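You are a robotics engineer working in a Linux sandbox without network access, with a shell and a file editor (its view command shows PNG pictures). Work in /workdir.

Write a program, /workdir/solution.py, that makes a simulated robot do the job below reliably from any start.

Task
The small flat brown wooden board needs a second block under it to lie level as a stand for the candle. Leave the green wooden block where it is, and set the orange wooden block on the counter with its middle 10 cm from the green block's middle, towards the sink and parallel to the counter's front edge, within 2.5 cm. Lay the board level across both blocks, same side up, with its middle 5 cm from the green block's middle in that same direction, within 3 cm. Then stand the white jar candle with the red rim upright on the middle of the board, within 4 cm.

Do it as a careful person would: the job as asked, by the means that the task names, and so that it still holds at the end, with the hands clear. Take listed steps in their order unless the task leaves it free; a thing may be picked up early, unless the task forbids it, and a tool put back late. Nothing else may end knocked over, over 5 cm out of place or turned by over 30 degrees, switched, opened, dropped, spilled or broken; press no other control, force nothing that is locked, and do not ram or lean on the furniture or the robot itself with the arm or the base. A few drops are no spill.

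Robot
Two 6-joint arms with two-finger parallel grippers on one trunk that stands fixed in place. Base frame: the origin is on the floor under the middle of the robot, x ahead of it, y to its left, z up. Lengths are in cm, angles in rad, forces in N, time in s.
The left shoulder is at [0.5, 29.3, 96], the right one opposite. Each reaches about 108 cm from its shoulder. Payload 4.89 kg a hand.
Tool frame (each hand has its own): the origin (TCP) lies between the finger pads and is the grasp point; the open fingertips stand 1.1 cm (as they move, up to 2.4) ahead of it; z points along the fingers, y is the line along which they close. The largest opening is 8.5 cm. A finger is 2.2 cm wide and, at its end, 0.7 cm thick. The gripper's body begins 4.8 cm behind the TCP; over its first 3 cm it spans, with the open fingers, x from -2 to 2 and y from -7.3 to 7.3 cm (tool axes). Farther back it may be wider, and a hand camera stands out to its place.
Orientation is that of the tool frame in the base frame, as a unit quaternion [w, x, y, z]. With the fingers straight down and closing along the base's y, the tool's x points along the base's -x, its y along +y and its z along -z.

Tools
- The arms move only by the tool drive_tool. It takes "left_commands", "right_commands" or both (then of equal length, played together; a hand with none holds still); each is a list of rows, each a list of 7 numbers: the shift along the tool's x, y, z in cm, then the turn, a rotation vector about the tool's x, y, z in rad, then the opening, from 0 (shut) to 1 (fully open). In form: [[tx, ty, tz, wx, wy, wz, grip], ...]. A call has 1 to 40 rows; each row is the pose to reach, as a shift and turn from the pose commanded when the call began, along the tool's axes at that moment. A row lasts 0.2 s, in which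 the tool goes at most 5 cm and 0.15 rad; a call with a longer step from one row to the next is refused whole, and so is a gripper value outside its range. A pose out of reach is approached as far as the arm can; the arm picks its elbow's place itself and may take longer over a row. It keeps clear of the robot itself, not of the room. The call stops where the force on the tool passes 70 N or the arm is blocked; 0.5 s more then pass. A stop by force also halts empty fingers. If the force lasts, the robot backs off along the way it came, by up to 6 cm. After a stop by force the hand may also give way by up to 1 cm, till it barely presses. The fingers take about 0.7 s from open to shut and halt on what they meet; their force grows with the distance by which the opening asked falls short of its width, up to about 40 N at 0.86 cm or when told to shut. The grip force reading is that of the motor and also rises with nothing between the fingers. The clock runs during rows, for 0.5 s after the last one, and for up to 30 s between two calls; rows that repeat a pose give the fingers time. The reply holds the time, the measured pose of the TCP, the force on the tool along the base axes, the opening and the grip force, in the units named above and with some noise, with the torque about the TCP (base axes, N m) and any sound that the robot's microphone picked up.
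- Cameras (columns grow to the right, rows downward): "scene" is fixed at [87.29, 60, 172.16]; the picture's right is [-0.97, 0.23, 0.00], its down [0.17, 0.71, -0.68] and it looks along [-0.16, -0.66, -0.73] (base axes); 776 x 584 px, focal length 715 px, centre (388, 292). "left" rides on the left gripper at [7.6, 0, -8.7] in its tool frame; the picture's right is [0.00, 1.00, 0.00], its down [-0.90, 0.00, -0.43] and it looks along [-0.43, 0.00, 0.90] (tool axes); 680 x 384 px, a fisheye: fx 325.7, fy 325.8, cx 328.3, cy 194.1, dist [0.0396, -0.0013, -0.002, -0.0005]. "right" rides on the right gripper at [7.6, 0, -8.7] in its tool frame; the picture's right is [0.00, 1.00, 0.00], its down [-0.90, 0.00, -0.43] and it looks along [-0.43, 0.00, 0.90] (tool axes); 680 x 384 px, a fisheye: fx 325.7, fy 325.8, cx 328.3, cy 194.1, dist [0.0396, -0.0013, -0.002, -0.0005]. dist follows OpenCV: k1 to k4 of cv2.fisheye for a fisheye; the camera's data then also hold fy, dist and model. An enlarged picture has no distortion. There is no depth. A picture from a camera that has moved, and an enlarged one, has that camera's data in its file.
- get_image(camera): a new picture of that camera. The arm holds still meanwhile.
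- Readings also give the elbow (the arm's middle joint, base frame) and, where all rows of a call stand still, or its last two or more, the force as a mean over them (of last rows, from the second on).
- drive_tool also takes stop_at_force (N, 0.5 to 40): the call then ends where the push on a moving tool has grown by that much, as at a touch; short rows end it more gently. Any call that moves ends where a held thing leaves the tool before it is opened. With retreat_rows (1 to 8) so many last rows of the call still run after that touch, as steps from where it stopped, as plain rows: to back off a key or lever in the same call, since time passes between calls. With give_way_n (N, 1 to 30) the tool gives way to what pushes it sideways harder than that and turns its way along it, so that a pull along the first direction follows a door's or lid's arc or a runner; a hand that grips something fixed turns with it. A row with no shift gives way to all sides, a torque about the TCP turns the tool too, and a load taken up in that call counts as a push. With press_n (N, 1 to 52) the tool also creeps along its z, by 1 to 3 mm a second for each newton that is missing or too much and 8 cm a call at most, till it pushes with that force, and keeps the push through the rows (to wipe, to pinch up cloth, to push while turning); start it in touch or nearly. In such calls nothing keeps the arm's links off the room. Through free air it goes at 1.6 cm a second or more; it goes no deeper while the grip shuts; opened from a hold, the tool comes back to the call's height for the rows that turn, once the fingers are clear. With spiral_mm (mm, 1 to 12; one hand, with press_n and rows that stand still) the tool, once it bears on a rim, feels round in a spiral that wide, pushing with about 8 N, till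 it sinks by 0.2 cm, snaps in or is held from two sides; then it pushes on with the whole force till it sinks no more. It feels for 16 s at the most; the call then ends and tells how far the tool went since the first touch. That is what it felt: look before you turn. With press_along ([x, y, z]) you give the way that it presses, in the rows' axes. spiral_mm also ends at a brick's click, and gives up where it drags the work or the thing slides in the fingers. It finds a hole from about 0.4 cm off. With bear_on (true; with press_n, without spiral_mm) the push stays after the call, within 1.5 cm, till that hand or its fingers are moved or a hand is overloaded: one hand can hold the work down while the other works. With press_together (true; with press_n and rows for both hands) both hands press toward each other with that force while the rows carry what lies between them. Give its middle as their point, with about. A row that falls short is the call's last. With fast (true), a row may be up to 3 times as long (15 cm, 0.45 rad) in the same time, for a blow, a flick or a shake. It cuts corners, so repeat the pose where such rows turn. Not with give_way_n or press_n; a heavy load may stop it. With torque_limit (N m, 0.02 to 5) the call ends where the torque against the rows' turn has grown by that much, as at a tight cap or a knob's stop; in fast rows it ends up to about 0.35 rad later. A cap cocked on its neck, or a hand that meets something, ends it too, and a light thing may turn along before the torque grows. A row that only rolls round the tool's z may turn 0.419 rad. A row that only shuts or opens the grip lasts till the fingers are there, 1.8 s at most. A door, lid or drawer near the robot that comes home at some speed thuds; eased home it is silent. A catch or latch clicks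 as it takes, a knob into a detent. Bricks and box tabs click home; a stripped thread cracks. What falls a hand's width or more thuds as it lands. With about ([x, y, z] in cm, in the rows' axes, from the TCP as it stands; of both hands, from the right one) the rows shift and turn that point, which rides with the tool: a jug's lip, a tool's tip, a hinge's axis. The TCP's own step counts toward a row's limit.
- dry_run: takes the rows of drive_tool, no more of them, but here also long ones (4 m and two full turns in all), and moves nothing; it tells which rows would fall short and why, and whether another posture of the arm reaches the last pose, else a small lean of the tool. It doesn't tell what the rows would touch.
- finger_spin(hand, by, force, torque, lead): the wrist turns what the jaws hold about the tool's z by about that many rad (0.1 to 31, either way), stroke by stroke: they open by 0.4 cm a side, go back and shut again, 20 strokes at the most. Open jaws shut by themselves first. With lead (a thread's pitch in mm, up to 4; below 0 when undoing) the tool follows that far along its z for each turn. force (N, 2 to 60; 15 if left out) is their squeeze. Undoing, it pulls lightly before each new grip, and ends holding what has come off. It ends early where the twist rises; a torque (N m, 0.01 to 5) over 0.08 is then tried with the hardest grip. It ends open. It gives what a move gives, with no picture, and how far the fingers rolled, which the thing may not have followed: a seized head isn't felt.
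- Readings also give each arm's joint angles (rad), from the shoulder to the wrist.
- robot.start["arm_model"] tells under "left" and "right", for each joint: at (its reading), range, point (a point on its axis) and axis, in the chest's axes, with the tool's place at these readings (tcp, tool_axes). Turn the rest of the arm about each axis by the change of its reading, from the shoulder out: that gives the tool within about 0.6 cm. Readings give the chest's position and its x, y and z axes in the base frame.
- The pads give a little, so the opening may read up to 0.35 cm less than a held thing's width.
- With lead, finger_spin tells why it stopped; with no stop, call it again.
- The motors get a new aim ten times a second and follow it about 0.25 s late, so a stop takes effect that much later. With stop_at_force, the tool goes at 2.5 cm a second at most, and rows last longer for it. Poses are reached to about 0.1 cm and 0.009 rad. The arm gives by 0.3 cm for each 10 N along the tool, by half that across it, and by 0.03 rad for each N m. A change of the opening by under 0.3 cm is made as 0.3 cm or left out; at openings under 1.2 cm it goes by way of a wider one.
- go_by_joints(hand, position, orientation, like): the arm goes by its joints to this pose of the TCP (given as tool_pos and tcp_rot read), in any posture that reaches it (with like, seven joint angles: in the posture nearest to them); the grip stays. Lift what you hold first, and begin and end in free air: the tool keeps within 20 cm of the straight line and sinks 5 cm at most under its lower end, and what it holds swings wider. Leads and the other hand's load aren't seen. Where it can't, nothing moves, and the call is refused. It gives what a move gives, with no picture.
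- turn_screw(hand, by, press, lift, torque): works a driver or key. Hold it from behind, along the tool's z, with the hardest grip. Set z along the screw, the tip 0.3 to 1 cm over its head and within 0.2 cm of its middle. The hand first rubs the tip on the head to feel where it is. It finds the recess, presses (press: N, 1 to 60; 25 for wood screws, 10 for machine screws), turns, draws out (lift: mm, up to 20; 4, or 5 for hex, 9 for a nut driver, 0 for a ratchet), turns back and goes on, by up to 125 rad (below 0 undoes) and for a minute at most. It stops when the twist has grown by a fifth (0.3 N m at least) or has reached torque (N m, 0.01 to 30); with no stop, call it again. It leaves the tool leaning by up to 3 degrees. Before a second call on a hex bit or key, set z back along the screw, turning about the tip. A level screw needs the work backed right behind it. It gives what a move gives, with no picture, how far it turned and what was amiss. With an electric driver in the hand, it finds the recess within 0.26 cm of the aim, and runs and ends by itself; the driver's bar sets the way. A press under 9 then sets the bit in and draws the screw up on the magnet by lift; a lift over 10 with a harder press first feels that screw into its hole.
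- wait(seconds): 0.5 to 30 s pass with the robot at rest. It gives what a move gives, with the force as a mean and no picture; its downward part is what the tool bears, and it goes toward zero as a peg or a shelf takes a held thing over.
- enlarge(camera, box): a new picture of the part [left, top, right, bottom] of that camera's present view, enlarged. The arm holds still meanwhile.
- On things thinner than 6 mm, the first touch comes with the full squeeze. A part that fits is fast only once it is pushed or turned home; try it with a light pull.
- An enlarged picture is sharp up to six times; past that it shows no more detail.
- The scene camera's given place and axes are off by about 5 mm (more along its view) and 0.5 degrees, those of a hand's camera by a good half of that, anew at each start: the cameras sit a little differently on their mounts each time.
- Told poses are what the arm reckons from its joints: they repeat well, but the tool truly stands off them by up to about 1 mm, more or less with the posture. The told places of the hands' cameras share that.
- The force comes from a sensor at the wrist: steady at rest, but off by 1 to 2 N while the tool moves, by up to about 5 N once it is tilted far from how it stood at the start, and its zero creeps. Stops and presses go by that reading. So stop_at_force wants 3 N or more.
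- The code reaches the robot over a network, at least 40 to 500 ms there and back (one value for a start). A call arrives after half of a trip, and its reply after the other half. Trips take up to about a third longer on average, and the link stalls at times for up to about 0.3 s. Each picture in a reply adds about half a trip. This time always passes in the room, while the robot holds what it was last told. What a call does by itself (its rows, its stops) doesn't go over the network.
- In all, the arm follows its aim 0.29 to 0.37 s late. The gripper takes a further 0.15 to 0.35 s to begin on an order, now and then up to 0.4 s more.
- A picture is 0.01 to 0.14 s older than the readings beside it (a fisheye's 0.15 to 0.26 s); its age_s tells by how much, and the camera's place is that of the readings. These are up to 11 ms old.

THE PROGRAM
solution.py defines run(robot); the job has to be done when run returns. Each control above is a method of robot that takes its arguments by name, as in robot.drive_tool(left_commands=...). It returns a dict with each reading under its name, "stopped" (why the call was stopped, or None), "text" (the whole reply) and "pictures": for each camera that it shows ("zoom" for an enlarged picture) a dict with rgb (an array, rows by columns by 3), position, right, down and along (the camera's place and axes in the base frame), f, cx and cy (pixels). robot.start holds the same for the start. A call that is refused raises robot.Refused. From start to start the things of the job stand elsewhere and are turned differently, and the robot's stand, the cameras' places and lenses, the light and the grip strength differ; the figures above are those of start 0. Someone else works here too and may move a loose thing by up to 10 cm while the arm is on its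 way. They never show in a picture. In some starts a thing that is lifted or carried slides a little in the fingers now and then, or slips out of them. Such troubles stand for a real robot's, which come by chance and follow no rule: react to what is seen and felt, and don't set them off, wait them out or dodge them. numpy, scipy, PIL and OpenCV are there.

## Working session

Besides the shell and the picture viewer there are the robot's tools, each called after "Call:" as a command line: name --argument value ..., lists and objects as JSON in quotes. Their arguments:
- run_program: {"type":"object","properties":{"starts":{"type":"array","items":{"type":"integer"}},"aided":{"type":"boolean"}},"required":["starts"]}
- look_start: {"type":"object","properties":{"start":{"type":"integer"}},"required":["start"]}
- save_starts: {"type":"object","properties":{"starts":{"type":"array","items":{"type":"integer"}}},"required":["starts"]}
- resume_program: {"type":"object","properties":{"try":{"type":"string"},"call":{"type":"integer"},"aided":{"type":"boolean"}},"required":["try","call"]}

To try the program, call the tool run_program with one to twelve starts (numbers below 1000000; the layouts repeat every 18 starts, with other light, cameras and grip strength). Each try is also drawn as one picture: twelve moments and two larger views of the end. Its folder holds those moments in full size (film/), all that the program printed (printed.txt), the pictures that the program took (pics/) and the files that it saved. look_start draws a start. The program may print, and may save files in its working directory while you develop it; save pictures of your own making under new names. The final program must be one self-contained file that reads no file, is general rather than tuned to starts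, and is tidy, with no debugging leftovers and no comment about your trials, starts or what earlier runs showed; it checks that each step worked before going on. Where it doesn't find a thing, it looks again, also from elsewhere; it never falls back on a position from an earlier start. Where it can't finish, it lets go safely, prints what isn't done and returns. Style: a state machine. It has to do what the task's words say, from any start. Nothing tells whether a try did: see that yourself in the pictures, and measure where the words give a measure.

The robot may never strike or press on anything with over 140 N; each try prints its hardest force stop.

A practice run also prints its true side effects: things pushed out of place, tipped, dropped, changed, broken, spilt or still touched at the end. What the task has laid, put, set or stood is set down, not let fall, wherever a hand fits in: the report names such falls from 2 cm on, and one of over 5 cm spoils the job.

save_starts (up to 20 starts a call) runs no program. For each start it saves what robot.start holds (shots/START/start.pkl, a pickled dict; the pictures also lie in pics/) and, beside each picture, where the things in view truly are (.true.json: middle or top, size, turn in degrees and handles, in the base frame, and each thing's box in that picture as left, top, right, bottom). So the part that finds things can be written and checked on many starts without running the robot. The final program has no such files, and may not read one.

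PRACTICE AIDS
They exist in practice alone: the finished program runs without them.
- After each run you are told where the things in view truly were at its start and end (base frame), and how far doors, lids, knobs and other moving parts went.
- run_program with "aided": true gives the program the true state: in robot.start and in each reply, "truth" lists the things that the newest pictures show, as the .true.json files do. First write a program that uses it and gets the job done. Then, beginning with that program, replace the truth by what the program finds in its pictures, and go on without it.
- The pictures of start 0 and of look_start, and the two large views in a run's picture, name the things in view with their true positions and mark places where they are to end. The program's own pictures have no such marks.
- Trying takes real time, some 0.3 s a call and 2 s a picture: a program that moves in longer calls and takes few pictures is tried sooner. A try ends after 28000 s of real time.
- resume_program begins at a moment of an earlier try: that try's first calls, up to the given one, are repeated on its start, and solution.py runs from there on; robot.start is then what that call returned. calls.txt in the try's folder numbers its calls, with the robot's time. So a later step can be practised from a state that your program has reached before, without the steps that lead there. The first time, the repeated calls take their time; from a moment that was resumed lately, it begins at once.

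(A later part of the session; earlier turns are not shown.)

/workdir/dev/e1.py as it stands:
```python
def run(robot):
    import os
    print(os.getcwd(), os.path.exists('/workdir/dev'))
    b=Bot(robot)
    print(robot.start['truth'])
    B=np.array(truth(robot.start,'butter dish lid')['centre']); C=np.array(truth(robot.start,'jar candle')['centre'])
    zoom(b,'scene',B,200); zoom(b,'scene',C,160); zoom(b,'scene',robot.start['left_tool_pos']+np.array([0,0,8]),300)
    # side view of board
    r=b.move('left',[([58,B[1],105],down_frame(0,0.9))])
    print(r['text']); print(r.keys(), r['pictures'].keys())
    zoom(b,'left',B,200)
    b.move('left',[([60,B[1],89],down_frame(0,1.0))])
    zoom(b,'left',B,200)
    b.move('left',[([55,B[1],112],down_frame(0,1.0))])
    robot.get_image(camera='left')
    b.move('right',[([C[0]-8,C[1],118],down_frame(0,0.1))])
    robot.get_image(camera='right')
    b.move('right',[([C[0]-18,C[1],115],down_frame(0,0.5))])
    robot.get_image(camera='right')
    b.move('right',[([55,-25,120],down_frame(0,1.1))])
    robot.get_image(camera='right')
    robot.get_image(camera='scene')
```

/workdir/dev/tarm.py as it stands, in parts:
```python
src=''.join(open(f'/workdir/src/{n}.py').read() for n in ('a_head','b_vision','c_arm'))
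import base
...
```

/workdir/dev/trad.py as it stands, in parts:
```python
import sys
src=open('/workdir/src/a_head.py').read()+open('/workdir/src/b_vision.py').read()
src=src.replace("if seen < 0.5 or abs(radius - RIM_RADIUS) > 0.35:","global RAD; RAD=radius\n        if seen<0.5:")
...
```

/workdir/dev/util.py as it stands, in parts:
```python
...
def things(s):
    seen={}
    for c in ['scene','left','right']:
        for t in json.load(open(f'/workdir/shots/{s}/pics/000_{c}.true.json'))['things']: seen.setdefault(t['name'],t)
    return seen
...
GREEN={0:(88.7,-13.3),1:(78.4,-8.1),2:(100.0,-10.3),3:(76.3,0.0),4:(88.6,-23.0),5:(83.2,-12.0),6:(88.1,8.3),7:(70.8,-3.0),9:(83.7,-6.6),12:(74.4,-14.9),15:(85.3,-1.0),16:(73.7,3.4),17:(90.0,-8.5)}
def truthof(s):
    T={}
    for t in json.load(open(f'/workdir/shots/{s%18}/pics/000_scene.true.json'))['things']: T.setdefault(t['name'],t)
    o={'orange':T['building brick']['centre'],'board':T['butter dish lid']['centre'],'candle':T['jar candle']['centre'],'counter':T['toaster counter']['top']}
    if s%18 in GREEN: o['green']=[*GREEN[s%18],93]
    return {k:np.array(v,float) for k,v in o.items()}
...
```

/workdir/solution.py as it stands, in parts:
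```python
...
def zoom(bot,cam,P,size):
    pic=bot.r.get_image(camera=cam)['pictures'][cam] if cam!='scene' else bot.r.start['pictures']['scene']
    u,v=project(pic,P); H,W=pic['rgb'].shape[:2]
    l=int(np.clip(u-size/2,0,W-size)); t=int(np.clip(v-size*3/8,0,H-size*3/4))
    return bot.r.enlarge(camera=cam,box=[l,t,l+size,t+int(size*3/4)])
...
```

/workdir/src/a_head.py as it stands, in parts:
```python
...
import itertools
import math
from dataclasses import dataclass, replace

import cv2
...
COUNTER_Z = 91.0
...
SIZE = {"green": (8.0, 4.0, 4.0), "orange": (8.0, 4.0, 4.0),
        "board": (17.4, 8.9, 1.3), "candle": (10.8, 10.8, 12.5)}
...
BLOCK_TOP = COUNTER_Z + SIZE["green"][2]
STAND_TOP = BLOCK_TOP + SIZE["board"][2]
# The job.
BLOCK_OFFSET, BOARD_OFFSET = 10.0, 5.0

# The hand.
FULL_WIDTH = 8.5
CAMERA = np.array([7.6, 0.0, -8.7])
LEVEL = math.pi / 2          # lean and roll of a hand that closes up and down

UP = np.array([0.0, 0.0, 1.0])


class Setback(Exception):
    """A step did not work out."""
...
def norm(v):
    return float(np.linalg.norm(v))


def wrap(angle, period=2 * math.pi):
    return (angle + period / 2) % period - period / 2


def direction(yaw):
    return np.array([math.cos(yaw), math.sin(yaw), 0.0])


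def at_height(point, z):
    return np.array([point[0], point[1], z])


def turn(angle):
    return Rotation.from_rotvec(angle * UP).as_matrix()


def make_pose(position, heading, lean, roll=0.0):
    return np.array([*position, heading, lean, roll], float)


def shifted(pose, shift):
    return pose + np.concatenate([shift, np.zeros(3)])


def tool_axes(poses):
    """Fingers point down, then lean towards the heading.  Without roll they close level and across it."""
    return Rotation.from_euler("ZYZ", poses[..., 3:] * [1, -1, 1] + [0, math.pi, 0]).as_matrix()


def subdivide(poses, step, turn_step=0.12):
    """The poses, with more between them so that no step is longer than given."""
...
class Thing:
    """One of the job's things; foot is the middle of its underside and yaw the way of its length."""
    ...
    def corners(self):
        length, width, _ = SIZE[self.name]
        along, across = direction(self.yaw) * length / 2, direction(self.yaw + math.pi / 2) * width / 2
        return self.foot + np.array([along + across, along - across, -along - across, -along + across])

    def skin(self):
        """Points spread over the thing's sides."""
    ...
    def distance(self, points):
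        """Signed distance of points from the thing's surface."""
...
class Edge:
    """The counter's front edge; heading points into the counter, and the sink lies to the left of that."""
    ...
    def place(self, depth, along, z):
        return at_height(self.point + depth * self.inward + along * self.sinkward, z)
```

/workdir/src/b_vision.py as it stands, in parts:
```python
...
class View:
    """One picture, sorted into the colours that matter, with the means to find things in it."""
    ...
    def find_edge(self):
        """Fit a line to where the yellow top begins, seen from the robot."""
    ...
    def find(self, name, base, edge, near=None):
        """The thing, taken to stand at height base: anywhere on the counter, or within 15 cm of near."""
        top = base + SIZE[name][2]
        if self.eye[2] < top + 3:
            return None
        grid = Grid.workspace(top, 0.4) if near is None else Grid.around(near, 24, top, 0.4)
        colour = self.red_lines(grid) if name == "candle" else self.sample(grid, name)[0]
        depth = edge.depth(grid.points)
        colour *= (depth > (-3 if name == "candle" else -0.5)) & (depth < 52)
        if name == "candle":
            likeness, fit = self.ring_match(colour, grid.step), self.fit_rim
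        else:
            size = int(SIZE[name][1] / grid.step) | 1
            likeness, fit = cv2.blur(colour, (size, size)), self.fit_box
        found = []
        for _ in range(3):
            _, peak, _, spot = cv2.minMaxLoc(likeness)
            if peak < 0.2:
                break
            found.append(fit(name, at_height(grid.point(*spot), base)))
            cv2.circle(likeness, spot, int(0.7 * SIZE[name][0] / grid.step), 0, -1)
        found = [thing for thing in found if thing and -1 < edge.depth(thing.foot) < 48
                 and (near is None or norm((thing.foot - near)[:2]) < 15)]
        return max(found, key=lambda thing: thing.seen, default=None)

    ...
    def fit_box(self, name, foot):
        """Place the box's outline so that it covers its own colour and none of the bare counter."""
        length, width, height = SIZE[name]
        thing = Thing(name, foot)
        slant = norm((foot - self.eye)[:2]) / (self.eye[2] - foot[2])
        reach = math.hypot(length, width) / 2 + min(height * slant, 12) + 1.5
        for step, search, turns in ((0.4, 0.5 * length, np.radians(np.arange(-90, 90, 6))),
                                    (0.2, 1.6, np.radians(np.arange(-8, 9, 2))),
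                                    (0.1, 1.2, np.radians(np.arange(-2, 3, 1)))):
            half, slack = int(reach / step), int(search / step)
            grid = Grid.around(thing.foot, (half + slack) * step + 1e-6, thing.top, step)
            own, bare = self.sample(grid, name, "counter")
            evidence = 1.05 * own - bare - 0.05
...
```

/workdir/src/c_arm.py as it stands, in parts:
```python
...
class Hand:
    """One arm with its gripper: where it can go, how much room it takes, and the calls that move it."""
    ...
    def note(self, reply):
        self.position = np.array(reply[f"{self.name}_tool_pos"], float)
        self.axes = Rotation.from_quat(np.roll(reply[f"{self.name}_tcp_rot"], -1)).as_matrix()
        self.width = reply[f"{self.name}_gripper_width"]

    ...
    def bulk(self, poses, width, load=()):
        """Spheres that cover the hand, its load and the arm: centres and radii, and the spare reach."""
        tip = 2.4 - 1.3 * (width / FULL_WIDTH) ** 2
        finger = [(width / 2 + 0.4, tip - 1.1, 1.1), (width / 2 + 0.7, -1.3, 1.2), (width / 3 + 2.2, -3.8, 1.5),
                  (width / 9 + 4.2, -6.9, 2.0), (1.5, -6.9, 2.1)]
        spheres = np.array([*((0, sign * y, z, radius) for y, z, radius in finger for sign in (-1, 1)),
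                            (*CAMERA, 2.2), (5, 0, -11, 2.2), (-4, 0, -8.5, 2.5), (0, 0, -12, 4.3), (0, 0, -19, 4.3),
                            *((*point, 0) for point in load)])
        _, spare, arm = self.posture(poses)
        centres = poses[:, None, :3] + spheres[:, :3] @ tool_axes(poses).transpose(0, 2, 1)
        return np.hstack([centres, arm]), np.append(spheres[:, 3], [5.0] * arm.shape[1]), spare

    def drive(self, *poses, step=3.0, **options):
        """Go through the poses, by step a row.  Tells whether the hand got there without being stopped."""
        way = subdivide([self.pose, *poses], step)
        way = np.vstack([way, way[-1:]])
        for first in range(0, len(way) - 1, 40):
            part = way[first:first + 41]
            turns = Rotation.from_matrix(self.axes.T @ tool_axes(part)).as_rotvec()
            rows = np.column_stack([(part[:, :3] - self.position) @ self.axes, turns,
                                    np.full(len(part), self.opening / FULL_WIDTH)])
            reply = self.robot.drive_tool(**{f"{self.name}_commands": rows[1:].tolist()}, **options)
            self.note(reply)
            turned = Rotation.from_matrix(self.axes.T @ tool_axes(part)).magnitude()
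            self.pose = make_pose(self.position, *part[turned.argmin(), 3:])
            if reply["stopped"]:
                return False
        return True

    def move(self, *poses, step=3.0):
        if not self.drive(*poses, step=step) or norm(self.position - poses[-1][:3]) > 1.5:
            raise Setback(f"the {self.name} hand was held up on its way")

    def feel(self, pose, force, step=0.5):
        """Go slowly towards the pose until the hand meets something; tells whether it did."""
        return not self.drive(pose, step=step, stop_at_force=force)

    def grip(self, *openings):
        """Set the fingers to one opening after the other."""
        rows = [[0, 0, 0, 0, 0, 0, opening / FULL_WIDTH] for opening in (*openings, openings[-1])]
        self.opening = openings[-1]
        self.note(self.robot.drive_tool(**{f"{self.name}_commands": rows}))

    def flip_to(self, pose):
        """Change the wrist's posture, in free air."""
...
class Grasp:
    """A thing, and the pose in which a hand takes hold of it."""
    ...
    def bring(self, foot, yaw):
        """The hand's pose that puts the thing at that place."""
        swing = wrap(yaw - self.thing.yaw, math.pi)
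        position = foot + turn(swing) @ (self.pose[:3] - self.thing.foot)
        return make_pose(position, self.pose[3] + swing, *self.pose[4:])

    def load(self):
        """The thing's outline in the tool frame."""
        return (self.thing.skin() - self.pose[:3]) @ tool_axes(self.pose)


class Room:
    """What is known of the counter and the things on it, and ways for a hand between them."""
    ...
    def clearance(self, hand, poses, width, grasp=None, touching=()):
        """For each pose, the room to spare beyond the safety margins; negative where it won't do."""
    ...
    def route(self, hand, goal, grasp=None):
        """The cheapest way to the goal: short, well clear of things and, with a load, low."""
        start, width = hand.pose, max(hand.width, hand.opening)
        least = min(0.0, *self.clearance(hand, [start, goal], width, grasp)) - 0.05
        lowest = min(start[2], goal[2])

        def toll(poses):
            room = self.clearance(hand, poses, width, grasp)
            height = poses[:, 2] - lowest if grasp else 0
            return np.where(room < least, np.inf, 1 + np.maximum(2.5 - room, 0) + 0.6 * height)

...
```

```bash
cd /workdir && python - <<'E'
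s=open('src/a_head.py').read()
s=s.replace('''import math
from dataclasses''','''import math
from collections import Counter
from dataclasses''')
s=s.replace('''BLOCK_OFFSET, BOARD_OFFSET = 10.0, 5.0
''','''BLOCK_OFFSET, BOARD_OFFSET = 10.0, 5.0
TOLERANCE = {"orange": 1.5, "board": 2.0, "candle": 3.0}
BASES = {"green": [COUNTER_Z], "orange": [COUNTER_Z],
         "board": [COUNTER_Z, BLOCK_TOP], "candle": [COUNTER_Z, STAND_TOP]}
OVERHANG = 4.8               # of the board over the edge, to take it by its faces
BOARD_TILT = 0.175           # nose down, so that the gripper's body stays off the counter
CARRY_LIFT = 1.5
MAX_VISITS = 9               # to any one state
''')
s=s.replace('''FULL_WIDTH = 8.5
''','''FULL_WIDTH = 8.5
HOLDING_WIDTH = {"orange": (3.3, 5.8), "board": (0.8, 1.9), "candle": (0.4, 2.0)}
RELEASE_WIDTH = {"orange": 6.8, "board": 5.4, "candle": 4.2}
PAIR_WIDTH = 4.7             # between two fingertips that push or drag
''')
s=s.replace('''def wrap(angle''','''def gap(first, second):
    """Distance as seen from above."""
    return norm(first[:2] - second[:2])


def wrap(angle''')
s=s.replace('''def tool_axes(poses)''','''def fingertip(width):
    """How far the fingertips stand ahead of the TCP."""
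    return 2.4 - 1.3 * (width / FULL_WIDTH) ** 2


def tool_axes(poses)''')
open('src/a_head.py','w').write(s)
s=open('src/c_arm.py').read()
s=s.replace('''        tip = 2.4 - 1.3 * (width / FULL_WIDTH) ** 2
        finger = [(width / 2 + 0.4, tip - 1.1, 1.1), (width / 2 + 0.7, -1.3, 1.2), (width / 3 + 2.2, -3.8, 1.5),
                  (width / 9 + 4.2, -6.9, 2.0), (1.5, -6.9, 2.1)]''','''        finger = [(width / 2 + 0.4, fingertip(width) - 1.1, 1.1), (width / 2 + 0.7, -1.3, 1.2),
                  (width / 3 + 2.2, -3.8, 1.5), (width / 9 + 4.2, -6.9, 2.0), (1.5, -6.9, 2.1)]''')
s=s.replace('''            turned = Rotation.from_matrix(self.axes.T @ tool_axes(part)).magnitude()
            self.pose = make_pose(self.position, *part[turned.argmin(), 3:])
''','''            passed = subdivide(part, step, 0.02)
            nearest = Rotation.from_matrix(self.axes.T @ tool_axes(passed)).magnitude().argmin()
            self.pose = make_pose(self.position, *(passed[nearest] if reply["stopped"] else part[-1])[3:])
''')
s=s.replace('''    def load(self):''','''    def carried(self, poses):
        """Where the thing's foot is at these poses of the hand."""
        return poses[..., :3] + tool_axes(poses) @ ((self.thing.foot - self.pose[:3]) @ tool_axes(self.pose))

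    def load(self):''')
s=s.replace('''            height = poses[:, 2] - lowest if grasp else 0
            return np.where(room < least, np.inf, 1 + np.maximum(2.5 - room, 0) + 0.6 * height)''','''            risk = np.maximum(2.5 - room, 0)
            if grasp:
                risk += 0.6 * (poses[:, 2] - lowest) + np.maximum(7 - self.edge.depth(grasp.carried(poses)), 0)
            return np.where(room < least, np.inf, 1 + risk)''')
s=s.replace("short, well clear of things and, with a load, low.","short, well clear of things and, with a load, low over the counter.")
open('src/c_arm.py','w').write(s)
s=open('src/b_vision.py').read()
s=s.replace("(near is None or norm((thing.foot - near)[:2]) < 15)","(near is None or gap(thing.foot, near) < 15)")
s=s.replace("slant = norm((foot - self.eye)[:2]) /","slant = gap(foot, self.eye) /")
open('src/b_vision.py','w').write(s)
E
cat > src/d_job.py <<'E'


# ----------------------------------------------------------------- the job

class Job:
    """The state machine.  Each state is a method that returns the next state, or None at the end."""

    def __init__(self, robot):
        self.robot = robot
        self.left, self.right = self.hands = Hand(robot, "left"), Hand(robot, "right")
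        self.room = Room()
        self.things = self.room.things
        self.grasp = None
        self.astray = None
        self.done = []

    def run(self):
        state, visits = self.survey, Counter()
        while state and visits[state.__name__] < MAX_VISITS:
            visits[state.__name__] += 1
            try:
                state = state()
            except (Setback, self.robot.Refused) as trouble:
                print(f"{state.__name__}: {trouble}")
                state = self.recover
        self.finish()

    # Looking.

    def look(self, camera, *wanted):
        """Take a picture and return the wanted things that it shows.  Notes others that have been moved."""
        view, found = View(self.robot.get_image(camera=camera)["pictures"][camera]), {}
        for name in SIZE:
            known = self.things.get(name)
            if self.grasp and name == self.grasp.thing.name and name not in wanted:
                continue
            bases = [known.foot[2]] if known else []
            if name in wanted and known and gap(known.foot, view.eye) < 25:
                bases = BASES[name]
            sightings = [view.find(name, base, self.room.edge, known.foot) for base in bases]
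            if name in wanted and not any(sightings):
                sightings = [view.find(name, COUNTER_Z, self.room.edge)]
            thing = max(filter(None, sightings), key=lambda sighting: sighting.seen, default=None)
            if thing and name in wanted and thing.seen > 0.6:
                found[name] = self.things[name] = thing
            elif thing and known and thing.seen > 0.85 and gap(thing.foot, known.foot) > 2.5:
                self.things[name] = thing
        return found

    def look_around(self, *wanted):
        """Search the whole counter, from more places for as long as something is missing."""
        found = self.look("scene", *wanted)
        for along, swing in ((22, 0.0), (40, -0.5), (8, 0.4)):
            for hand in self.hands:
                edge = self.room.edge
                self.travel(hand, make_pose(edge.place(0, along * hand.side, 122),
                                            edge.heading + swing * hand.side, 0.3))
                found |= self.look(hand.name, *wanted)
            if len(found) == len(wanted):
                return
        raise Setback("not found: " + ", ".join(name for name in wanted if name not in found))

    def viewpoint(self, thing, tried):
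        """The hand and pose for a close, steep and open view of the thing, away from those tried."""
        target = at_height(thing.foot, thing.top)
        poses = np.array([(0, 0, 0, heading, lean, 0) for heading in np.radians(range(-210, 211, 30))
                          for lean in (-0.7, -0.5, -0.3, 0.0, 0.25, 0.5)])
        axes = tool_axes(poses)
        sights = axes @ [-math.sin(0.3), 0, math.cos(0.3)]
        eyes = target - (21 if thing.name == "candle" else 25) * sights
        poses[:, :3] = eyes - axes @ CAMERA
        costs = 4 * np.arccos(-sights[:, 2].clip(-1, 1))
        lines = np.linspace(eyes[:, None], thing.corners() + (thing.top - thing.foot[2]) * UP, 12)
        for other in self.things.values():
            if other.top > thing.top:
                costs += 2 * (other.distance(lines) < 0).any(0).sum(1)
        for pose in tried:
            costs += 5 * (np.linalg.norm((poses - pose) * [1, 1, 1, 10, 10, 0], axis=1) < 14)
        options = []
        for hand in self.hands:
            room = self.room.clearance(hand, poses, FULL_WIDTH)
            total = (costs + 0.6 * np.abs(poses[:, 3] - hand.pose[3]) + 0.02 * gap(hand.pose, target)
                     + 0.3 * np.maximum(3 - room, 0) + np.where(room < 0, np.inf, 0))
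            options.append((total.min(), hand, poses[total.argmin()]))
        return best(options, f"no view of the {thing.name}")

    def locate(self, name):
        """Measure the thing from close by; if it isn't there, look from elsewhere and then everywhere."""
        tried = []
        for attempt in range(6):
            if attempt in (2, 4):
                self.look_around(name)
            aim = self.things[name]
            hand, pose = self.viewpoint(aim, tried)
            self.travel(hand, pose)
            hand.grip(FULL_WIDTH)
            if not self.look(hand.name, name):
                tried.append(pose)
            elif gap(self.things[name].foot, aim.foot) < 4:
                return self.things[name]
        raise Setback(f"the {name} can't be made out")

    def has_moved(self, hand, thing):
        """A last look before touching the thing."""
        seen = self.look(hand.name, thing.name).get(thing.name, thing)
        if gap(seen.foot, thing.foot) > 1.2 or abs(wrap(seen.yaw - thing.yaw, math.pi)) > 0.15:
            return True
        self.things[thing.name] = thing
        return False

    # Moving.

    def travel(self, hand, goal):
        """Bring the hand to a pose in free air, with the other one out of its way."""
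        if goal is not hand.home:
            self.park(self.right if hand is self.left else self.left)
        if hand.pose[5] != goal[5]:
            edge = self.room.edge
            stations = [make_pose(edge.place(-17.5, 15, 114), edge.heading, 0.5),
                        make_pose(edge.place(-11.5, 19, 110), edge.heading, LEVEL, LEVEL)]
            before, after = stations if goal[5] else stations[::-1]
            self.travel(hand, before)
            hand.flip_to(after)
        grasp = self.grasp if self.grasp and self.grasp.hand is hand else None
        hand.move(*self.room.route(hand, goal, grasp), step=2.0 if grasp else 3.5)
        if grasp:
            self.check_hold()

    def park(self, hand):
        if norm(hand.pose - hand.home) > 1.5:
            self.travel(hand, hand.home)

    def is_holding(self):
        narrowest, widest = HOLDING_WIDTH[self.grasp.thing.name]
        return narrowest < self.grasp.hand.width < widest

    def check_hold(self):
        if not self.is_holding():
            raise Setback(f"the {self.grasp.thing.name} is not in the fingers")

    def close_on(self, hand, thing):
        hand.grip(0.0)
        self.grasp = Grasp(hand, hand.pose, thing)
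        self.check_hold()

    def lift(self):
        self.grasp.hand.move(shifted(self.grasp.hand.pose, CARRY_LIFT * UP), step=0.75)
        self.check_hold()

    def release(self, base):
        """Open gently, note where the thing should now be, and withdraw."""
        grasp, self.grasp = self.grasp, None
        hand, thing = grasp.hand, grasp.thing
        self.things[thing.name] = Thing(thing.name, at_height(grasp.carried(hand.pose), base),
                                        thing.yaw + hand.pose[3] - grasp.pose[3])
        wide = max(RELEASE_WIDTH[thing.name], hand.width + 1)
        hand.grip(*np.linspace(hand.width + 0.8, min(wide, FULL_WIDTH), 5))
        self.withdraw(hand)

    def withdraw(self, hand):
        away = -6.5 * direction(hand.pose[3]) if hand.pose[5] else 7 * UP
        hand.drive(shifted(hand.pose, away), step=1.0)

    # Where things belong.

    def block_goal(self):
        return self.things["green"].foot + BLOCK_OFFSET * self.room.edge.sinkward

    def board_goal(self):
        """Beside the green block as asked, and over the line that joins the blocks."""
        edge, green = self.room.edge, self.things["green"].foot
        middle = (green + self.things["orange"].foot) / 2
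        return edge.place(edge.depth(middle), edge.along(green) + BOARD_OFFSET, BLOCK_TOP)

    def candle_goal(self):
        """On the board's middle, but over the blocks, where the board can't tip."""
        edge = self.room.edge
        return edge.place(edge.depth(self.board_goal()), edge.along(self.things["board"].foot), STAND_TOP)

    def overhang(self, board):
        """How far the board's near end stands out over what it lies on."""
        edge = self.room.edge
        front = 0.0
        if board.foot[2] > COUNTER_Z:
            front = min(edge.depth(self.things[name].corners()).min() for name in ("green", "orange"))
        return front - edge.depth(board.foot) + SIZE["board"][0] / 2

    # The states.

    def survey(self):
        """Find the counter's edge and the four things."""
        views = [View(picture) for picture in self.robot.start["pictures"].values()]
        for hand in (None, *self.hands):
            if hand:
                hand.move(make_pose(hand.position, 0.0, 0.4))
                views = [View(self.robot.get_image(camera=hand.name)["pictures"][hand.name])]
            self.room.edge = next(filter(None, map(View.find_edge, views)), None)
            if self.room.edge:
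                break
        else:
            raise Setback("the counter's edge was not found")
        self.look("scene", *SIZE)
        edges, sightings = [], []
        for hand in self.hands:
            edge = self.room.edge
            hand.move(*self.room.route(hand, make_pose(edge.place(0, 22 * hand.side, 122), edge.heading, 0.3)))
            views.append(View(self.robot.get_image(camera=hand.name)["pictures"][hand.name]))
            edges.append(views[-1].find_edge())
        if any(edges):
            edges = list(filter(None, edges))
            self.room.edge = Edge(np.mean([edge.point for edge in edges], 0), np.mean([edge.heading for edge in edges]))
        for name in SIZE:
            sightings = [view.find(name, COUNTER_Z, self.room.edge) for view in views[-2:]]
            thing = max(filter(None, sightings), key=lambda sighting: sighting.seen, default=None)
            if thing and thing.seen > 0.6:
                self.things[name] = thing
        if len(self.things) < len(SIZE):
            self.look_around(*(name for name in SIZE if name not in self.things))
        return self.inspect_blocks

    def inspect_blocks(self):
        self.done = []
        self.locate("green")
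        orange = self.things["orange"]
        if gap(orange.foot, self.block_goal()) < 5:
            orange = self.locate("orange")
        askew = abs(wrap(orange.yaw - self.room.edge.heading - math.pi / 2, math.pi))
        if gap(orange.foot, self.block_goal()) > TOLERANCE["orange"] or askew > 0.25:
            return self.take_block
        self.done = ["orange"]
        return self.inspect_board

    def plan_block(self, block):
        """A grasp that also serves to set the block down: at its goal or, out of reach, as near as can be."""
        edge, options = self.room.edge, []
        for hand, half_turns, skew, lean in itertools.product(
                self.hands, (-1, 0, 1), (0, -0.5, 0.5), (0, -0.2, 0.2, -0.4, 0.4, -0.55, 0.55)):
            yaw = block.yaw + half_turns * math.pi + skew
            pose = make_pose(at_height(block.foot, COUNTER_Z + 2.6 + 0.5 * abs(lean)), yaw, lean)
            room = self.room.clearance(hand, [shifted(pose, z * UP) for z in (0.7, 5, 10)], 6.8, touching=["orange"])
            if room.min() < 0:
                continue
            grasp = Grasp(hand, pose, replace(block, yaw=yaw))
            for shortfall in (0, 4, 7, 10, 13, 16, 20):
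                foot = self.block_goal() - shortfall * edge.inward
                there = grasp.bring(foot, edge.heading + math.pi / 2)
                spare = self.room.clearance(hand, [shifted(there, z * UP) for z in (0.7, 7)], 6.8, touching=["orange"])
                if spare.min() > 0:
                    cost = (shortfall + 3 * abs(lean) + 8 * abs(skew) + 0.3 * abs(yaw - hand.pose[3])
                            + 0.01 * gap(hand.pose, pose) + max(2 - room.min(), 0) + max(1 - spare.min(), 0))
                    options.append((cost, grasp, shortfall))
                    break
        return best(options, "no way to take the orange block")

    def take_block(self):
        edge, block = self.room.edge, self.things["orange"]
        grasp, self.shortfall = self.plan_block(block)
        to_go = self.block_goal() - block.foot
        if self.shortfall and abs(to_go @ edge.sinkward) < 1.3 and 0 < to_go @ edge.inward < self.shortfall + 2:
            return self.push_block
        hand = grasp.hand
        hand.grip(FULL_WIDTH if abs(wrap(grasp.pose[3] - block.yaw, math.pi)) > 0.1 else 7.2)
        self.travel(hand, shifted(grasp.pose, 10 * UP))
        seen = self.look(hand.name, "orange").get("orange") or self.locate("orange")
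        if gap(seen.foot, block.foot) > 1.5 or abs(wrap(seen.yaw - block.yaw, math.pi)) > 0.2 \
                or gap(hand.pose, grasp.pose) > 1:
            return self.take_block
        pose = grasp.pose + [*(seen.foot - block.foot), wrap(seen.yaw - block.yaw, math.pi), 0, 0]
        hand.move(shifted(pose, 6 * UP), step=2.0)
        if hand.feel(pose, 6) and hand.pose[2] > pose[2] + 0.7:
            raise Setback("the fingers met something above the orange block")
        self.close_on(hand, replace(seen, yaw=hand.pose[3]))
        held = self.look(hand.name, "orange").get("orange")
        if held and gap(held.foot, hand.pose) < 5:
            axis = direction(hand.pose[3])
            self.grasp.thing = replace(held, foot=at_height(
                hand.position + axis * ((held.foot - hand.position) @ axis), COUNTER_Z))
        self.lift()
        return self.set_block

    def set_block(self):
        edge, hand = self.room.edge, self.grasp.hand
        pose = self.grasp.bring(self.block_goal() - self.shortfall * edge.inward, edge.heading + math.pi / 2)
        self.travel(hand, shifted(pose, CARRY_LIFT * UP))
        hand.feel(shifted(pose, -0.5 * UP), 5, step=0.3)
        self.check_hold()
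        self.release(COUNTER_Z)
        return self.inspect_blocks

    def push_block(self):
        """Slide the block the last of the way with two fingertips, which reach farther than a grasp."""
        edge, block, options = self.room.edge, self.things["orange"], []
        for hand, lean in itertools.product(self.hands, (0.5, 0.7, 0.85)):
            nose = SIZE["orange"][1] / 2 + fingertip(PAIR_WIDTH) * math.sin(lean) + 1.1 * math.cos(lean)
            start, end = (make_pose(edge.place(depth - nose, edge.along(block.foot), COUNTER_Z + 2.8), edge.heading, lean)
                          for depth in (edge.depth(block.foot) - 2, edge.depth(self.block_goal())))
            room = self.room.clearance(hand, subdivide([shifted(start, 7 * UP), start, end, shifted(end, 7 * UP)], 2),
                                       PAIR_WIDTH, touching=["orange"]).min()
            if room > 0:
                options.append((lean + max(2 - room, 0), hand, start, end))
        hand, start, end = best(options, "no way to push the orange block")
        hand.grip(PAIR_WIDTH)
        self.travel(hand, shifted(start, 7 * UP))
        if self.has_moved(hand, block):
            return self.inspect_blocks
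        if hand.feel(start, 6) or hand.feel(end, 10):
            raise Setback("the orange block could not be pushed")
        hand.move(shifted(end, -edge.inward), step=0.5)
        self.things["orange"] = replace(block, foot=self.block_goal())
        self.withdraw(hand)
        return self.inspect_blocks

    def inspect_board(self):
        self.done = ["orange"]
        was_laid = self.things["board"].foot[2] > COUNTER_Z
        board = self.locate("board")
        if board.foot[2] > COUNTER_Z:
            if gap(board.foot, self.board_goal()) > TOLERANCE["board"]:
                return self.take_board
            self.done = ["orange", "board"]
            return self.inspect_candle
        if was_laid:
            return self.inspect_blocks
        square = abs(wrap(board.yaw - self.room.edge.heading, math.pi)) < 0.15
        return self.take_board if square and abs(self.overhang(board) - OVERHANG) < 1.1 else self.draw_board

    def draw_board(self):
        """Press two fingertips on the board and draw it until it stands out squarely over the edge."""
        edge, board, hand, options = self.room.edge, self.things["board"], self.left, []
        yaw = edge.heading + wrap(board.yaw - edge.heading, math.pi)
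        depth = SIZE["board"][0] / 2 - OVERHANG
        slip = 0.04 * (edge.depth(board.foot) - depth)
        aside = (-2, -5, 1, -9, 5) if edge.depth(board.foot) > depth + 5 else (0, -4, 4)
        for lean, forward, (rank, shift) in itertools.product((0.2, 0.35, 0.5, 0.7), (0, 4), enumerate(aside)):
            spot = at_height(board.foot - forward * direction(yaw), board.top + 2.2)
            grasp = Grasp(hand, make_pose(spot, yaw, lean), board)
            end = grasp.bring(edge.place(depth - slip + forward, edge.along(board.foot) + shift, COUNTER_Z), edge.heading)
            way = subdivide([shifted(grasp.pose, 6 * UP), grasp.pose, end], 1.5)
            room = self.room.clearance(hand, way, PAIR_WIDTH, grasp)
            room = min(room.min(), self.room.clearance(hand, way, PAIR_WIDTH, touching=["board"]).min())
            if room > -0.5:
                options.append((2 * lean + forward / 2 + 0.3 * rank + 4 * max(-room, 0), grasp.pose, end))
        start, end = best(options, "no way to draw the board")
        hand.grip(PAIR_WIDTH)
        self.travel(hand, shifted(start, 6 * UP))
        if self.has_moved(hand, board):
            return self.inspect_board
        hand.move(shifted(start, 2.5 * UP), step=1.5)
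        if not hand.feel(shifted(start, -0.7 * UP), 5, step=0.3):
            raise Setback("the fingers did not find the board's top")
        grasp, end[2] = Grasp(hand, hand.pose, board), hand.pose[2]
        hand.drive(end, step=1.2, press_n=10, press_along=(-UP @ hand.axes).tolist())
        self.things["board"] = Thing("board", at_height(grasp.carried(hand.pose), COUNTER_Z), hand.pose[3])
        self.withdraw(hand)
        return self.inspect_board

    def take_board(self):
        """Take the board by its faces, where it stands out over the edge or over the blocks."""
        board, hand = self.things["board"], self.left
        yaw = self.room.edge.heading + wrap(board.yaw - self.room.edge.heading, math.pi)
        bite = min(self.overhang(board) - 0.9, 3.6)
        spot = board.foot + (bite - fingertip(0) - SIZE["board"][0] / 2) * direction(yaw) + SIZE["board"][2] / 2 * UP
        flat = make_pose(spot, yaw, LEVEL, LEVEL)
        pose = flat if board.foot[2] == COUNTER_Z else flat + [0, 0, 1.4, 0, -BOARD_TILT, 0]
        ready = shifted(pose, -(bite + 2.5) * direction(yaw))
        hand.grip(RELEASE_WIDTH["board"])
        self.travel(hand, shifted(ready, 12 * UP))
        if self.has_moved(hand, board):
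            return self.inspect_board
        self.travel(hand, ready)
        if hand.feel(pose, 6):
            raise Setback("the fingers met something in front of the board")
        self.close_on(hand, board)
        self.grasp.pose = make_pose(at_height(hand.position, flat[2]), *flat[3:])
        self.lift()
        return self.lay_board

    def lay_board(self):
        hand, options = self.left, []
        for swing in (0, -0.1, 0.1, -0.2, 0.2, -0.35, 0.35, -0.5, 0.5):
            pose = self.grasp.bring(self.board_goal(), self.room.edge.heading + swing) + [0, 0, 1.3, 0, -BOARD_TILT, 0]
            room = self.room.clearance(hand, [pose, shifted(pose, -6.5 * direction(pose[3]))], RELEASE_WIDTH["board"],
                                       touching=["board", "green", "orange"]).min()
            if room > 0:
                options.append((4 * abs(swing) + max(1.5 - room, 0), pose))
        pose, = best(options, "no room to lay the board")
        self.travel(hand, shifted(pose, 2 * UP))
        hand.feel(pose, 4, step=0.25)
        self.check_hold()
        self.release(BLOCK_TOP)
        return self.inspect_board

    def inspect_candle(self):
        self.done = ["orange", "board"]
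        was_stood = self.things["candle"].foot[2] > COUNTER_Z
        candle = self.locate("candle")
        if candle.foot[2] == COUNTER_Z:
            return self.inspect_board if was_stood else self.take_candle
        if gap(candle.foot, self.things["board"].foot) > TOLERANCE["candle"]:
            return self.take_candle
        self.done = ["orange", "board", "candle"]
        return None

    def take_candle(self):
        """Take the jar by its wall, on the side of the sink."""
        candle, options = self.things["candle"], []
        for hand, heading, lean in itertools.product(self.hands, (0, -0.3, 0.3, -0.6, 0.6), (0.35, 0.5, 0.6, 0.7)):
            spot = at_height(candle.foot + turn(heading) @ [0.5, 5.0, 0], candle.top - 2)
            grasp = Grasp(hand, make_pose(spot, heading, lean), candle)
            room = self.room.clearance(hand, [shifted(grasp.pose, z * UP) for z in (0, 3, 7)], 4.2, touching=["candle"])
            for swing in (0, -0.4, 0.4):
                there = grasp.bring(self.candle_goal(), swing)
                spare = self.room.clearance(hand, [shifted(there, z * UP) for z in (0, 3, 5)], 4.2, touching=["candle"])
                least = min(room.min(), spare.min())
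                if least > 0:
                    options.append((2 * lean + abs(heading) + abs(swing) + 0.01 * gap(hand.pose, spot)
                                    + max(3 - least, 0), grasp, swing))
        grasp, self.swing = best(options, "no way to carry the candle")
        hand = grasp.hand
        hand.grip(RELEASE_WIDTH["candle"])
        self.travel(hand, shifted(grasp.pose, 7 * UP))
        if self.has_moved(hand, candle):
            return self.inspect_candle
        if hand.feel(grasp.pose, 5):
            raise Setback("the fingers met something above the candle")
        self.close_on(hand, candle)
        self.lift()
        return self.stand_candle

    def stand_candle(self):
        hand, pose = self.grasp.hand, self.grasp.bring(self.candle_goal(), self.swing)
        self.travel(hand, shifted(pose, 2.5 * UP))
        touched = hand.feel(shifted(pose, -0.9 * UP), 5, step=0.3)
        self.check_hold()
        if not touched:
            raise Setback("the board did not take the candle's weight")
        self.release(STAND_TOP)
        return self.inspect_candle

    def recover(self):
        """Free the hands, find what was being handled, and go on from the last step that still holds."""
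        if len(self.things) < len(SIZE):
            return self.survey
        name = self.grasp.thing.name if self.grasp else None
        self.free_hands()
        if name:
            self.locate(name)
        if self.things["candle"].foot[2] > COUNTER_Z:
            return self.inspect_candle
        return self.inspect_board if self.things["board"].foot[2] > COUNTER_Z else self.inspect_blocks

    def free_hands(self):
        """Put a held thing back where it came from, and draw the hands out of any contact."""
        grasp = self.grasp
        if grasp and self.is_holding():
            try:
                self.travel(grasp.hand, shifted(grasp.pose, CARRY_LIFT * UP))
            except Setback as trouble:
                print(f"putting back: {trouble}")
            if self.is_holding():
                grasp.hand.feel(shifted(grasp.hand.pose, (grasp.pose[2] - 0.5 - grasp.hand.pose[2]) * UP), 5, step=0.3)
        if grasp:
            self.release(grasp.thing.foot[2] if gap(grasp.hand.pose, grasp.pose) < 3 else COUNTER_Z)
        for hand in self.hands:
            if self.room.clearance(hand, [hand.pose], hand.width)[0] < 1:
                self.withdraw(hand)

    def finish(self):
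        """Clear the hands and say what is left undone."""
        try:
            if self.room.edge:
                self.free_hands()
                for hand in self.hands:
                    self.park(hand)
        except (Setback, self.robot.Refused) as trouble:
            print(f"finish: {trouble}")
        steps = {"orange": "set the orange block", "board": "lay the board", "candle": "stand the candle"}
        missing = [step for name, step in steps.items() if name not in self.done]
        print("Not done: " + ", ".join(missing) + "." if missing else "The job is done.")


def best(options, complaint):
    """The rest of the option whose first item, its cost, is least."""
    cost, *choice = min(options, key=lambda option: option[0], default=[np.inf])
    if not np.isfinite(cost):
        raise Setback(complaint)
    return choice


def run(robot):
    Job(robot).run()
E
cat > dev/debug.py <<'E'


# ---- development logging
import time as _time, traceback as _tb
_log = open("log.txt", "w")
def _L(*a): print(*a, file=_log, flush=True)
def _r(v, n=1): return [round(float(x), n) for x in v]
class _Spy:
    def __init__(s, r): s._r = r; s.start = r.start; s.Refused = r.Refused; s.n = 0; s.t = 0; s.truth = None
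    def __getattr__(s, name):
        def call(**kw):
            s.n += 1
            try: rep = getattr(s._r, name)(**kw)
            except s.Refused as e:
                _L(s.n, name, "REFUSED", e); raise
            s.t = rep.get("time_s", s.t)
            if name == "get_image":
                T = rep.get("truth") or []
                if isinstance(T, dict): T = T.get("things", [])
                _L(s.n, "t", s.t, "image", kw["camera"], "eye", _r(rep["pictures"][kw["camera"]]["position"]),
                   *[f"\n      TRUE {t['name']} {t.get('centre')} {t.get('size')} {t.get('turn', t.get('turn_deg', ''))}" for t in T if t["name"] in ("building brick", "butter dish lid", "jar candle")])
            else:
                h = kw.get("hand") or ("left" if "left_commands" in kw else "right")
                o = {k: v for k, v in kw.items() if k in ("stop_at_force", "press_n")}
                _L(s.n, "t", s.t, name[:5], h, len(kw.get(h + "_commands", [])), o or "", "p", rep[h + "_tool_pos"], "F", rep[h + "_contact_force"], "M", rep[h + "_moment"],
                   "w", rep[h + "_gripper_width"], "gf", rep[h + "_gripper_force"], "STOP " + str(rep["stopped"]) if rep["stopped"] else "",
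                   *[l for l in rep["text"].split("\n") if "sound" in l.lower() or "short" in l.lower()])
            return rep
        return call
def _wrap(cls, name, after):
    f = getattr(cls, name)
    def g(self, *a, **k):
        t = _time.process_time()
        try: out = f(self, *a, **k)
        except Setback as e:
            _L("   SETBACK in", name, e); raise
        after(self, a, out, _time.process_time() - t); return out
    g.__name__ = name; setattr(cls, name, g)
def _show(t): return f"{t.name} {_r(t.foot, 2)} yaw {math.degrees(t.yaw):.0f} seen {t.seen:.2f}"
_wrap(Job, "look", lambda s, a, o, t: _L("   look", a, "->", "; ".join(map(_show, o.values())), f"({t:.1f}s)"))
_wrap(Room, "route", lambda s, a, o, t: _L("   route", a[0].name, *[_r(p) for p in o], f"({t:.1f}s)"))
_seq = []
for _n in "survey inspect_blocks take_block set_block push_block inspect_board draw_board take_board lay_board inspect_candle take_candle stand_candle recover".split():
    def _mk(n):
        f = getattr(Job, n)
        def g(self):
            _L("STATE", n, "|", "; ".join(map(_show, self.things.values())), "| edge", self.room.edge and (_r(self.room.edge.point, 2), round(self.room.edge.heading, 3))); _seq.append(n)
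            return f(self)
        g.__name__ = n; setattr(Job, n, g)
    _mk(_n)
def run(robot):
    spy = _Spy(robot)
    try: Job(spy).run()
    except Exception:
        _L(_tb.format_exc()); raise
    finally: _L("END", spy.t, spy.n, " ".join(_seq))
E
cat > build.sh <<'E'
#!/bin/sh
cd /workdir
cat src/a_head.py src/b_vision.py src/c_arm.py src/d_job.py > solution.py
[ "$1" = final ] || cat dev/debug.py >> solution.py
python -m py_compile solution.py && wc -l solution.py
E
chmod +x build.sh; ./build.sh; head -c 900 shots/0/pics/000_scene.true.json
```

```text
1134 solution.py
{"time_s": 0.0, "things": [{"name": "building brick", "centre": [74.5, -25.5, 93.0], "size": [8.0, 4.0, 4.0], "yaw": -90.0, "tilt": 0, "foot_top_z": [91.0, 95.0], "box": [329, 212, 363, 264]}, {"name": "toaster counter", "top": [91.0, -20.0, 91.0], "size": [90.0, 38.0], "yaw": -90.0}, {"name": "butter dish lid", "centre": [90.9, 13.9, 91.6], "size": [17.4, 8.9, 1.3], "yaw": 0.0, "tilt": 0, "foot_top_z": [91.0, 92.3], "box": [205, 431, 353, 524]}, {"name": "jar candle", "centre": [89.7, -44.7, 97.2], "size": [10.8, 10.8, 12.5], "yaw": -102.0, "tilt": 0, "foot_top_z": [91.0, 103.5], "box": [197, 110, 272, 207]}]}
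```

```bash
cd /workdir && sed -i "s/{t.get('turn', t.get('turn_deg', ''))}/yaw {t.get('yaw')} tilt {t.get('tilt')}/; s/ {t.get('size')}//" dev/debug.py && cat >> dev/util.py <<'E'
GREEN.update({8:(79.9,-5.5),10:(87.4,-9.9),11:(78.3,-18.2),13:(90.1,-9.5),14:(90.6,1.8)})
E
cat > dev/fake.py <<'E'
"""Kinematic stand-in for logic tests.  usage: fake.py first last [perturb]"""
import sys,os,time
os.chdir('/tmp'); sys.path.insert(0,'/workdir/dev')
from util import *
exec(''.join(open(f'/workdir/src/{n}.py').read() for n in ('a_head','b_vision','c_arm','d_job'))+open('/workdir/dev/debug.py').read())
class Fake:
    class Refused(Exception): pass
    def __init__(s,k,perturb):
        s.start=dict(start(k%18)); T=truthof(k); s.rng=np.random.default_rng(k); s.c=T['counter']
        s.edge=Edge(np.array([T['counter'][0]-21.5,0,91]),0.)
        s.T={n:Thing(n,at_height(T[n],91),0. if n in('board','candle') else math.pi/2) for n in SIZE}
        s.p={h:np.array(s.start[h+'_tool_pos']) for h in('left','right')}; s.R={h:np.diag([-1.,1,-1]) for h in s.p}; s.w={h:8.5 for h in s.p}
        s.held=None; s.t=0; s.minroom=9; s.pert=[n for n in('orange','board','candle') if perturb and s.rng.random()<0.6]; s.moved=[]
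    def reply(s,stopped=None):
        r={'stopped':stopped,'text':'','time_s':round(s.t,1)}
        for h in s.p:
            r|={h+'_tool_pos':s.p[h].round(2).tolist(),h+'_tcp_rot':np.roll(Rotation.from_matrix(s.R[h]).as_quat(),1),h+'_gripper_width':s.w[h],h+'_contact_force':0,h+'_moment':0,h+'_gripper_force':0}
        return r
    def get_image(s,camera):
        eye=np.array([87,60,172.]) if camera=='scene' else s.p[camera]+s.R[camera]@CAMERA
        return s.reply()|{'pictures':{camera:{'position':eye}}}
    def go_by_joints(s,hand,position,orientation,like):
        s.p[hand]=np.array(position); s.R[hand]=Rotation.from_quat(np.roll(orientation,-1)).as_matrix(); s.t+=5; return s.reply()
    def disturb(s,h):
        for n in list(s.pert):
            t=s.T[n]
            if norm(s.p[h]-t.foot-UP*SIZE[n][2])<12 and not s.held:
                s.pert.remove(n)
                for _ in range(100):
                    new=replace(t,foot=t.foot+direction(s.rng.uniform(0,6.3))*s.rng.uniform(5,10),yaw=t.yaw+s.rng.uniform(-.4,.4))
                    k=new.skin()-s.c
                    if all(o.distance(new.skin()).min()>0.7 and new.distance(o.skin()).min()>0.7 for m,o in s.T.items() if m!=n) and k[:,0].min()>-21 and k[:,1].max()<50 and not ((k[:,0]>13)&(k[:,1]<-3)).any() and k[:,1].min()>-37:
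                        s.T[n]=new; s.moved.append((n,(new.foot-s.c)[:2].round(0).tolist())); break
    def drive_tool(s,stop_at_force=None,press_n=None,press_along=None,**kw):
        (h,rows),=kw.items(); h=h.split('_')[0]; p0,R0=s.p[h].copy(),s.R[h].copy(); assert 1<=len(rows)<=40
        prev=np.zeros(6); s.t+=.5
        if press_n: s.attach(h,'board')
        for r in np.array(rows):
            assert norm(r[:3]-prev[:3])<=5 and (Rotation.from_rotvec(prev[3:]).inv()*Rotation.from_rotvec(r[3:6])).magnitude()<=.15 and 0<=r[6]<=1,r
            prev=r[:6]; s.t+=.2
            s.p[h]=p0+R0@r[:3]; s.R[h]=R0@Rotation.from_rotvec(r[3:6]).as_matrix(); w=r[6]*8.5
            if not stop_at_force: s.disturb(h)
            if s.held and s.held[0]==h:
                _,n,off,ax=s.held; a=s.R[h]@ax; s.T[n]=Thing(n,s.p[h]+s.R[h]@off,math.atan2(a[1],a[0]))
                if not press_n and w>s.w[h]+.3:
                    t=s.T[n]; base=91 if n=='orange' or gap(t.foot,s.T['green'].foot)>9 else BASES[n][1]
                    if abs(t.foot[2]-base)>1: print('DROP',n,t.foot)
                    s.T[n]=replace(t,foot=at_height(t.foot,base)); s.held=None; s.w[h]=w
                elif stop_at_force and n=='candle' and s.T[n].foot[2]<(96.2 if gap(s.T[n].foot,s.T['board'].foot)<6 else 91): return s.reply('force')
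            else:
                s.w[h]=w
                if w==0:
                    for n,wd in(('orange',4),('board',1.3),('candle',1.16)):
                        if abs(s.T[n].distance(s.p[h]))<2.1: s.attach(h,n); s.w[h]=wd; break
                elif stop_at_force==5 and s.T['board'].distance(s.p[h])<2.15 and s.R[h][2,2]<-.5: return s.reply('force')
                elif stop_at_force==10:
                    t=s.T['orange']; s.T['orange']=replace(t,foot=np.array([max(t.foot[0],s.p[h][0]+4.1),t.foot[1],91]))
        if press_n: s.held=None; s.T['board'].foot[2]=91
        return s.reply()
    def attach(s,h,n): s.held=(h,n,(s.T[n].foot-s.p[h])@s.R[h],direction(s.T[n].yaw)@s.R[h])
class View:
    def __init__(s,p): s.eye=np.array(p['position'])
    def find_edge(s): return F.edge
    def find(s,name,base,edge,near=None):
        t=F.T[name]
        if abs(t.foot[2]-base)>1 or (near is not None and gap(near,t.foot)>15): return None
        return Thing(name,at_height(t.foot+F.rng.normal(0,.15,3),base),0. if name=='candle' else wrap(t.yaw+F.rng.normal(0,.01),math.pi))
for k in range(int(sys.argv[1]),int(sys.argv[2])+1):
    F=Fake(k,len(sys.argv)>3); t=time.time(); print(k,end=' '); run(F)
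    g=F.T['green'].foot
    print('   ',*[f"{n} {(F.T[n].foot-g).round(1)}" for n in('orange','board','candle')],f'T {F.t:.0f} cpu {time.time()-t:.0f}',len(_seq),'push'*('push_block' in _seq),F.moved or ''); _seq.clear()
E
cd dev && timeout 550 python fake.py 0 17
```

```text
0 The job is done.
    orange [-0.1 10.2  0. ] board [-0.1  5.6  4. ] candle [0.2 5.6 5.3] T 154 cpu 1 15  
1 The job is done.
    orange [-0.   9.9  0. ] board [0.1 5.  4. ] candle [-0.2  5.2  5.3] T 134 cpu 1 15  
2 inspect_candle: no view of the candle
inspect_candle: no view of the candle
inspect_candle: no view of the candle
inspect_candle: no view of the candle
inspect_candle: no view of the candle
inspect_candle: no view of the candle
inspect_candle: no view of the candle
inspect_candle: no view of the candle
Not done: stand the candle.
    orange [ 0.2 10.   0. ] board [-0.3  5.3  4. ] candle [-0.1  5.2  5.3] T 201 cpu 2 33 push 
3 The job is done.
    orange [ 0.3 10.   0. ] board [0.1 4.7 4. ] candle [0.2 4.9 5.3] T 152 cpu 1 17  
4 The job is done.
    orange [-0.1 10.1  0. ] board [-0.2  4.8  4. ] candle [0.1 4.9 5.3] T 157 cpu 1 17  
5 The job is done.
    orange [-0.2 10.2  0. ] board [-0.2  5.3  4. ] candle [-0.2  5.5  5.3] T 143 cpu 1 15  
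6 The job is done.
    orange [ 0.4 10.2  0. ] board [-0.3  5.2  4. ] candle [0.1 5.1 5.3] T 163 cpu 2 17  
7 The job is done.
    orange [-0.1 10.2  0. ] board [-0.6  5.2  4. ] candle [0.2 5.  5.3] T 138 cpu 1 15  
8 The job is done.
    orange [-0.3 10.1  0. ] board [-0.3  4.7  4. ] candle [0.  4.8 5.3] T 136 cpu 1 15  
9 The job is done.
    orange [-0.1  9.8  0. ] board [-0.1  5.1  4. ] candle [0.1 5.2 5.3] T 160 cpu 1 17  
10 The job is done.
    orange [ 0.1 10.1  0. ] board [-0.4  4.9  4. ] candle [-0.2  5.1  5.3] T 179 cpu 2 18 push 
11 take_block: no way to take the orange block
take_block: no way to take the orange block
take_block: no way to take the orange block
take_block: no way to take the orange block
take_block: no way to take the orange block
take_block: no way to take the orange block
take_block: no way to take the orange block
take_block: no way to take the orange block
take_block: no way to take the orange block
Not done: set the orange block, lay the board, stand the candle.
    orange [12.5 13.5  0. ] board [-2.9 43.   0. ] candle [-10.9 -23.4   0. ] T 30 cpu 1 28  
12 The job is done.
    orange [0.3 9.8 0. ] board [0.2 4.9 4. ] candle [0.1 5.2 5.3] T 138 cpu 1 15  
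13 The job is done.
    orange [ 0.4 10.   0. ] board [-0.1  5.2  4. ] candle [-0.1  5.6  5.3] T 173 cpu 2 18 push 
14 The job is done.
    orange [0.1 9.9 0. ] board [0.1 5.2 4. ] candle [0.2 5.1 5.3] T 174 cpu 2 18 push 
15 The job is done.
    orange [ 0.4 10.1  0. ] board [0.1 5.3 4. ] candle [0.4 4.9 5.3] T 146 cpu 1 15  
16 The job is done.
    orange [ 0.2 10.2  0. ] board [-0.2  5.5  4. ] candle [-0.1  5.3  5.3] T 134 cpu 1 15  
17 The job is done.
    orange [0.2 9.5 0. ] board [-0.1  5.4  4. ] candle [0.1 5.4 5.3] T 176 cpu 1 18 push 
```

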